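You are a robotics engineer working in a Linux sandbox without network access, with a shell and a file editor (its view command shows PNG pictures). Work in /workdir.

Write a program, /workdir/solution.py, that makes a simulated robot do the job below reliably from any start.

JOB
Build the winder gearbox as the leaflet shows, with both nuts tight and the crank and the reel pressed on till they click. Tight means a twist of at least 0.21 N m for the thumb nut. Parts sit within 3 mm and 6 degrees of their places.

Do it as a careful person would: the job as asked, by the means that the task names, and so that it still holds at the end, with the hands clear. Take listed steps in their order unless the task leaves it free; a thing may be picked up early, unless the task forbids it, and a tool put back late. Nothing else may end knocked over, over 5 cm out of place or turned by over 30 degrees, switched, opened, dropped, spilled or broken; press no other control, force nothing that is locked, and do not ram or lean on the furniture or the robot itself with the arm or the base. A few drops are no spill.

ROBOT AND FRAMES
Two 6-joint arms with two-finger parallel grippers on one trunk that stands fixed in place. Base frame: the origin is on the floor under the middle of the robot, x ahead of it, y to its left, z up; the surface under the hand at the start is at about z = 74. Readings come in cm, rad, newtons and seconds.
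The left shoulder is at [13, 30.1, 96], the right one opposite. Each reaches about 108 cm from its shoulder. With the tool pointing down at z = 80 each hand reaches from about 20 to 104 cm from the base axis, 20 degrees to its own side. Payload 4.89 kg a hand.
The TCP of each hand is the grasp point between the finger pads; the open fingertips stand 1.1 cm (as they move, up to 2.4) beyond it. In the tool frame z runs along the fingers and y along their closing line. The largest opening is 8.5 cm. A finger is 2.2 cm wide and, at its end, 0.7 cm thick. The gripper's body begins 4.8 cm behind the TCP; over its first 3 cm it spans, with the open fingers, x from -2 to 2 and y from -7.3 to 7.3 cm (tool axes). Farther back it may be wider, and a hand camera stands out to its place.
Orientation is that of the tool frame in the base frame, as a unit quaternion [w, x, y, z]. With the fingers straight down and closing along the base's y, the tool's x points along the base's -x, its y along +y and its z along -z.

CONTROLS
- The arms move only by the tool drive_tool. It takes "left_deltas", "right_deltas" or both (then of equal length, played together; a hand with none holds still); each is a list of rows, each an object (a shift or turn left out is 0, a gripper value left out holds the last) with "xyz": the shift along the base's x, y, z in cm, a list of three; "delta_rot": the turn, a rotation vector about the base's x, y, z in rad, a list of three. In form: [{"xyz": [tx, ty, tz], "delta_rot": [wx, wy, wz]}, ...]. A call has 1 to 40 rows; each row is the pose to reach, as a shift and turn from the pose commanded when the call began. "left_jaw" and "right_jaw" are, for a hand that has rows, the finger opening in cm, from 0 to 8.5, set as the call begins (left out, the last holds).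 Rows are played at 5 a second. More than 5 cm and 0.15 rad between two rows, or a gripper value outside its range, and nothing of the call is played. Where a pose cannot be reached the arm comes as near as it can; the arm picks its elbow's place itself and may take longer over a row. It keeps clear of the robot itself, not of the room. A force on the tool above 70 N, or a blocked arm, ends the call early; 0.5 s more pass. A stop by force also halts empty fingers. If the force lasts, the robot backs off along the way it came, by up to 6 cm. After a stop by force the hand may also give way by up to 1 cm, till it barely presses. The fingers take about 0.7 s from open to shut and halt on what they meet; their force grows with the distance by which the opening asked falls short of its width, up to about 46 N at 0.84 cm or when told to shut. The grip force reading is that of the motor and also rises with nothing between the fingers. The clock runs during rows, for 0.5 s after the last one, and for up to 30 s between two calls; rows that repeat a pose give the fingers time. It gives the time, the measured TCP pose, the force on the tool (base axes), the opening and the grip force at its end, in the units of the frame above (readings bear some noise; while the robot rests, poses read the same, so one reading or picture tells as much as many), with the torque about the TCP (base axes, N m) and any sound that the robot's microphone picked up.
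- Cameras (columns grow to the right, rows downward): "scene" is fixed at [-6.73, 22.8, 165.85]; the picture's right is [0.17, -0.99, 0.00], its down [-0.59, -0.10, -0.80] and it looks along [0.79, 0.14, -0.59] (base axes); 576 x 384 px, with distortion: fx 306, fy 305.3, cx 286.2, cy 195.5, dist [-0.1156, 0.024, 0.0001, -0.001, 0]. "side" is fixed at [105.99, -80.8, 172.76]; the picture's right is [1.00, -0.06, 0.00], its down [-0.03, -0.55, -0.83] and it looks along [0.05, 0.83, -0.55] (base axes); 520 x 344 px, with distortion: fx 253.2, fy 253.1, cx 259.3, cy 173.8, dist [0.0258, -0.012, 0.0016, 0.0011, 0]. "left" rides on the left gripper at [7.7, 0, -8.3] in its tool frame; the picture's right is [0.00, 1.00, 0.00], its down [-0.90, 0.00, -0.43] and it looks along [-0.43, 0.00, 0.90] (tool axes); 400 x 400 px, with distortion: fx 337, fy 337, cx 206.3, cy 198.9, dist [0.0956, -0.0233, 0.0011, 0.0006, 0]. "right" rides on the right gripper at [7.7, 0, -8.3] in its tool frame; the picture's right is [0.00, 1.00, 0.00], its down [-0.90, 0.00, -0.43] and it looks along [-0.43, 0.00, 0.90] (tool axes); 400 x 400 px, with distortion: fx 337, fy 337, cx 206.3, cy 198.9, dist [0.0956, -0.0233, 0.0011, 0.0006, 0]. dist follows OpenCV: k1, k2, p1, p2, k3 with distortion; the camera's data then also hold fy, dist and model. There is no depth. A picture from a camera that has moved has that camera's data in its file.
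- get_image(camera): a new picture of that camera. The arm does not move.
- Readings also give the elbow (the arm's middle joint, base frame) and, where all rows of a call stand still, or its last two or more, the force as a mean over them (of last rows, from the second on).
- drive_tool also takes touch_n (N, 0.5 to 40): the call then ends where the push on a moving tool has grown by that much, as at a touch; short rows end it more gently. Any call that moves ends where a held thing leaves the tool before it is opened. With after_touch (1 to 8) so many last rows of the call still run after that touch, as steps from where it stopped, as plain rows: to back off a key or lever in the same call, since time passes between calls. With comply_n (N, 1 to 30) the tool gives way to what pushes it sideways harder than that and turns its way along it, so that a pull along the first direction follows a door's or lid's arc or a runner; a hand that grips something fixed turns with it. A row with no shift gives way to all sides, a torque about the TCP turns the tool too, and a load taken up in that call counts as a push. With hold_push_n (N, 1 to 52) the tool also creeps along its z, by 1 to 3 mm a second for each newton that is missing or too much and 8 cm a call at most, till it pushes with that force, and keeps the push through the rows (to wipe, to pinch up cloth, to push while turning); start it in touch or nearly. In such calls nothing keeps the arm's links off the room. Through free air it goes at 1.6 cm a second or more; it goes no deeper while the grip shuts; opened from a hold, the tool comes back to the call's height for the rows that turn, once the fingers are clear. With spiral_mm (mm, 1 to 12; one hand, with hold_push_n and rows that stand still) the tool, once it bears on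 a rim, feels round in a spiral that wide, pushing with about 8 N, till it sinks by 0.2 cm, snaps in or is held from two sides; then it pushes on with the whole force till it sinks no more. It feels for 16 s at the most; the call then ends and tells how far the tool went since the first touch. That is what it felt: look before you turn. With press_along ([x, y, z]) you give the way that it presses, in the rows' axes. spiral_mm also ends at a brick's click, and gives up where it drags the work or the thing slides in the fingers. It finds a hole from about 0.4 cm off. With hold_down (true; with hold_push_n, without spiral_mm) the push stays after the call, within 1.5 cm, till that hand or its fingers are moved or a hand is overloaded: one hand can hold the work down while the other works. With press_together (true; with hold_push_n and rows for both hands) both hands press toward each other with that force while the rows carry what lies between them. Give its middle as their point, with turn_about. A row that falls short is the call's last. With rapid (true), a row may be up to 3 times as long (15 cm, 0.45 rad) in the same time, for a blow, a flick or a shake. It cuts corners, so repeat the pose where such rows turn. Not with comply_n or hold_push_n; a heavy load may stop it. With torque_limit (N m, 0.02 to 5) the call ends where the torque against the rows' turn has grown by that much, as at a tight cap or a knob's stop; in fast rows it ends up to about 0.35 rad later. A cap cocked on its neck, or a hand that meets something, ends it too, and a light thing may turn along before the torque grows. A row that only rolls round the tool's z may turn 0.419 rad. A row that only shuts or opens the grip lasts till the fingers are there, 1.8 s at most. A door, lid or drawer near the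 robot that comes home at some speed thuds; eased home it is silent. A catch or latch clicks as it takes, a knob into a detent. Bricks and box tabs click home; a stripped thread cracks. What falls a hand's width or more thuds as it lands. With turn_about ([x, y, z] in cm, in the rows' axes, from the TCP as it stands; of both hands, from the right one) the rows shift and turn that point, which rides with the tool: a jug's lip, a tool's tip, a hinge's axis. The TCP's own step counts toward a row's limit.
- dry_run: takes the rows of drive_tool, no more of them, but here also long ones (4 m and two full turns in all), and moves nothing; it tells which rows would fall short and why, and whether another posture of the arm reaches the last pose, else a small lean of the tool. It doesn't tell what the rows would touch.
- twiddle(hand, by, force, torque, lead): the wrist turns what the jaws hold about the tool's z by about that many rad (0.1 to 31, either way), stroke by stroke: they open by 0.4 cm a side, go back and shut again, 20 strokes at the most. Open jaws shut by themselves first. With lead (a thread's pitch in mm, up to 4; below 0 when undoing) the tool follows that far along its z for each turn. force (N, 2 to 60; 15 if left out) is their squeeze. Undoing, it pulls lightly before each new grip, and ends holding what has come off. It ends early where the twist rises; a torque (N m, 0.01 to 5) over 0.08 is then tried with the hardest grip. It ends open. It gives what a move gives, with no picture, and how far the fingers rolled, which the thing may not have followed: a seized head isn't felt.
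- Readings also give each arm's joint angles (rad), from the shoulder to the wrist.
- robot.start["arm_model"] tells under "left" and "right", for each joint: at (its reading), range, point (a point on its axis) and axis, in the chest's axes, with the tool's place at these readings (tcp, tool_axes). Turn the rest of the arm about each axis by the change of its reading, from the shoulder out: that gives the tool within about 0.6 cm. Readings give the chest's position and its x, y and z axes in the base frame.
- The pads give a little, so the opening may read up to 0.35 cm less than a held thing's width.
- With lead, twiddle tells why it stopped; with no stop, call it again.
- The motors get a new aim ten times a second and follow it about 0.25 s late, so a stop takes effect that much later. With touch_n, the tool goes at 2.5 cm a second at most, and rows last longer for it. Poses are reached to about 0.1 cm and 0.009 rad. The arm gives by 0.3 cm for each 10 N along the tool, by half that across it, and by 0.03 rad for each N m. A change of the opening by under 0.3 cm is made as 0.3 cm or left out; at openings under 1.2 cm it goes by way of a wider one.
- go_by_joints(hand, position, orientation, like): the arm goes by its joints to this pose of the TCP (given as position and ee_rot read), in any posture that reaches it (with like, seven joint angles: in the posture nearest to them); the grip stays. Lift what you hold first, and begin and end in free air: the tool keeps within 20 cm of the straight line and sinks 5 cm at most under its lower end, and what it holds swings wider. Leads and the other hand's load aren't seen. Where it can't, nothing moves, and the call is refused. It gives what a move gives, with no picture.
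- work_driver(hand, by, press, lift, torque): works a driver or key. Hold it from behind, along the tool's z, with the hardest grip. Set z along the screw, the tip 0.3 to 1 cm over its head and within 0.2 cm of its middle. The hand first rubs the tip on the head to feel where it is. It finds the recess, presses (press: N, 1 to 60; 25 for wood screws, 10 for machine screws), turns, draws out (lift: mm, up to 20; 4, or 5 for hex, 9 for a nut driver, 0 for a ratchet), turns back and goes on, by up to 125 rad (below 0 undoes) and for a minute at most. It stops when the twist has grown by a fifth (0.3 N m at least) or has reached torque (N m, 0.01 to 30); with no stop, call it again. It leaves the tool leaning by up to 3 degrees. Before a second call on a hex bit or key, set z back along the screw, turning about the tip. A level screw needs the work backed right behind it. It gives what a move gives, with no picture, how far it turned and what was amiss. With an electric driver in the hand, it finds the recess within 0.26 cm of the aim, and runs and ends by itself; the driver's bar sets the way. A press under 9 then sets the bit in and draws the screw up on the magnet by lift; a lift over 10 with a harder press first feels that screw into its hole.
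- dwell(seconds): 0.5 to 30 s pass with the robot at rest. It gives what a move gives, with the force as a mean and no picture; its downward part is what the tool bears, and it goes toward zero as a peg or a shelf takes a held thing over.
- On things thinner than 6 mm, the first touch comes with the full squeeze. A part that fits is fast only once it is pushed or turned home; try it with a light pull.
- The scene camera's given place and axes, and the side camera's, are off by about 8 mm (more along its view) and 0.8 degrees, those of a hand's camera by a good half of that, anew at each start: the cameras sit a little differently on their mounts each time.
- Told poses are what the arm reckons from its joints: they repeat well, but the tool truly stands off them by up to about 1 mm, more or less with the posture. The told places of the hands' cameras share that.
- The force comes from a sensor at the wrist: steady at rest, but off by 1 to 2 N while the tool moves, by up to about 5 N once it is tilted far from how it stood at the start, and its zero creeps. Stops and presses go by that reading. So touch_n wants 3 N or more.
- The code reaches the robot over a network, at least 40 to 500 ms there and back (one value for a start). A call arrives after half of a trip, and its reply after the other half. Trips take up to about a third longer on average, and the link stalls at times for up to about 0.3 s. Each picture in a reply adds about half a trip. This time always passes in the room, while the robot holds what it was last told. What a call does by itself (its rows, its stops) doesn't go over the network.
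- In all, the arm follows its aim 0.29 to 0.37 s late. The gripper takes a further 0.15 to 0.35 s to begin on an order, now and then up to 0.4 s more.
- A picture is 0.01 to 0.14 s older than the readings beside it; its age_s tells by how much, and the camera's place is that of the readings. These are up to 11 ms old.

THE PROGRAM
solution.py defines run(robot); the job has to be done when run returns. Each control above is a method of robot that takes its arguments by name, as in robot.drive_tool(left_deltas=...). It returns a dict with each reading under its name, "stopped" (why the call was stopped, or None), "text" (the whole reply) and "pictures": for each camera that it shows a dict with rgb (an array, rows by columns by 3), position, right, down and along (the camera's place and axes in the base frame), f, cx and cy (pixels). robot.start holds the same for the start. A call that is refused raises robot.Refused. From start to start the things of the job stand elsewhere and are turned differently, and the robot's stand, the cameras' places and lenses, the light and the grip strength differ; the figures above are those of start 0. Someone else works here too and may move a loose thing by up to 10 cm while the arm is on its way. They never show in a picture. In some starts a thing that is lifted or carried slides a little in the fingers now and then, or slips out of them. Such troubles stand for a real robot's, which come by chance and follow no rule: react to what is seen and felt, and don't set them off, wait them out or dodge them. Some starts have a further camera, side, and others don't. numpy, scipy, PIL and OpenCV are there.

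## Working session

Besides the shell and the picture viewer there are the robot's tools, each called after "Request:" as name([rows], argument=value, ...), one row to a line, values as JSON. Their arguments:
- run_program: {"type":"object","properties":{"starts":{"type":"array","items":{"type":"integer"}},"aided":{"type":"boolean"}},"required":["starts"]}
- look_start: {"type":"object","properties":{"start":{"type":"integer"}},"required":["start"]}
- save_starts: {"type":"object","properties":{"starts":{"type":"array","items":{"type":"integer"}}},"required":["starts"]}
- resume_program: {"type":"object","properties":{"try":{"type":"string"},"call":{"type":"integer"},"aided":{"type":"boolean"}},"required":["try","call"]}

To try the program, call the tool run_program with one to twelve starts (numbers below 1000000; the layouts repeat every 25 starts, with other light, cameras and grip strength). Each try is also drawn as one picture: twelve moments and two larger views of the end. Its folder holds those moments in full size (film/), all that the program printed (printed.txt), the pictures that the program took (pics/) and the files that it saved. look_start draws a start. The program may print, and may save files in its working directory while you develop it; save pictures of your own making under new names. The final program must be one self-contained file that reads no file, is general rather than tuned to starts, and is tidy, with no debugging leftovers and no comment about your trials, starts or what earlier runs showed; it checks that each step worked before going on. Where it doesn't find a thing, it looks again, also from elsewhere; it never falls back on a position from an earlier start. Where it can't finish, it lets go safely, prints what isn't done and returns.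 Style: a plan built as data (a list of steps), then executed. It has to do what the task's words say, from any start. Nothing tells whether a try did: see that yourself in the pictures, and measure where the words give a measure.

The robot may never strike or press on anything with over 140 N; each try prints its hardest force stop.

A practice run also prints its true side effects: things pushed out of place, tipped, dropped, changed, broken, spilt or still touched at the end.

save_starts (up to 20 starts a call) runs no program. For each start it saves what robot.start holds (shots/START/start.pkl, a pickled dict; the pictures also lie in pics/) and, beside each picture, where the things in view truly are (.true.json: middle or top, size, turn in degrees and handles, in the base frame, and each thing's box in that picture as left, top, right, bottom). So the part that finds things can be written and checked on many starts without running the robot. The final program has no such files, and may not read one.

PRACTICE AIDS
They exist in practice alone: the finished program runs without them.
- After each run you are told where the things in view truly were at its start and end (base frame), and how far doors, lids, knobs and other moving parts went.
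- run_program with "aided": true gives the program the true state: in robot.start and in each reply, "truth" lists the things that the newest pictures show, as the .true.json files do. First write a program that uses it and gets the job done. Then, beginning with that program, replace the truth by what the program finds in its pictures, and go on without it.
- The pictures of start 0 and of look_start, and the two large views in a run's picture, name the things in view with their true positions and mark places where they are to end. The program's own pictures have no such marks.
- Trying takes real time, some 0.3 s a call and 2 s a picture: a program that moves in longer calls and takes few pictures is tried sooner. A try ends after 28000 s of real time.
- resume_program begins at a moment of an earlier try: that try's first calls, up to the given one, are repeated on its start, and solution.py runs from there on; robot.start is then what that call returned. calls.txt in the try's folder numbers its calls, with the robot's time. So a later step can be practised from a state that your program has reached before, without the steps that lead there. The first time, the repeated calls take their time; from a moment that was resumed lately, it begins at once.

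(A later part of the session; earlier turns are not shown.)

View /workdir/dev/a.png

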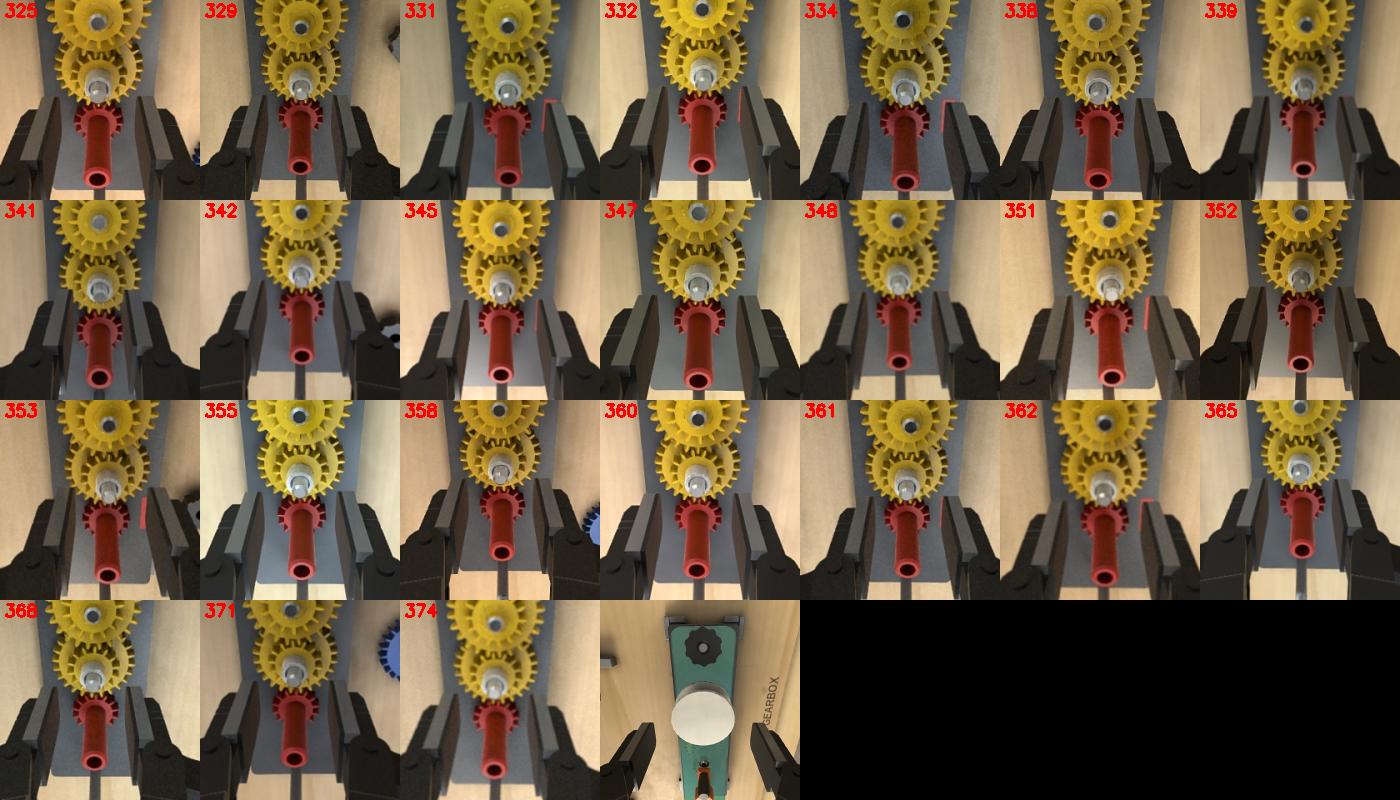

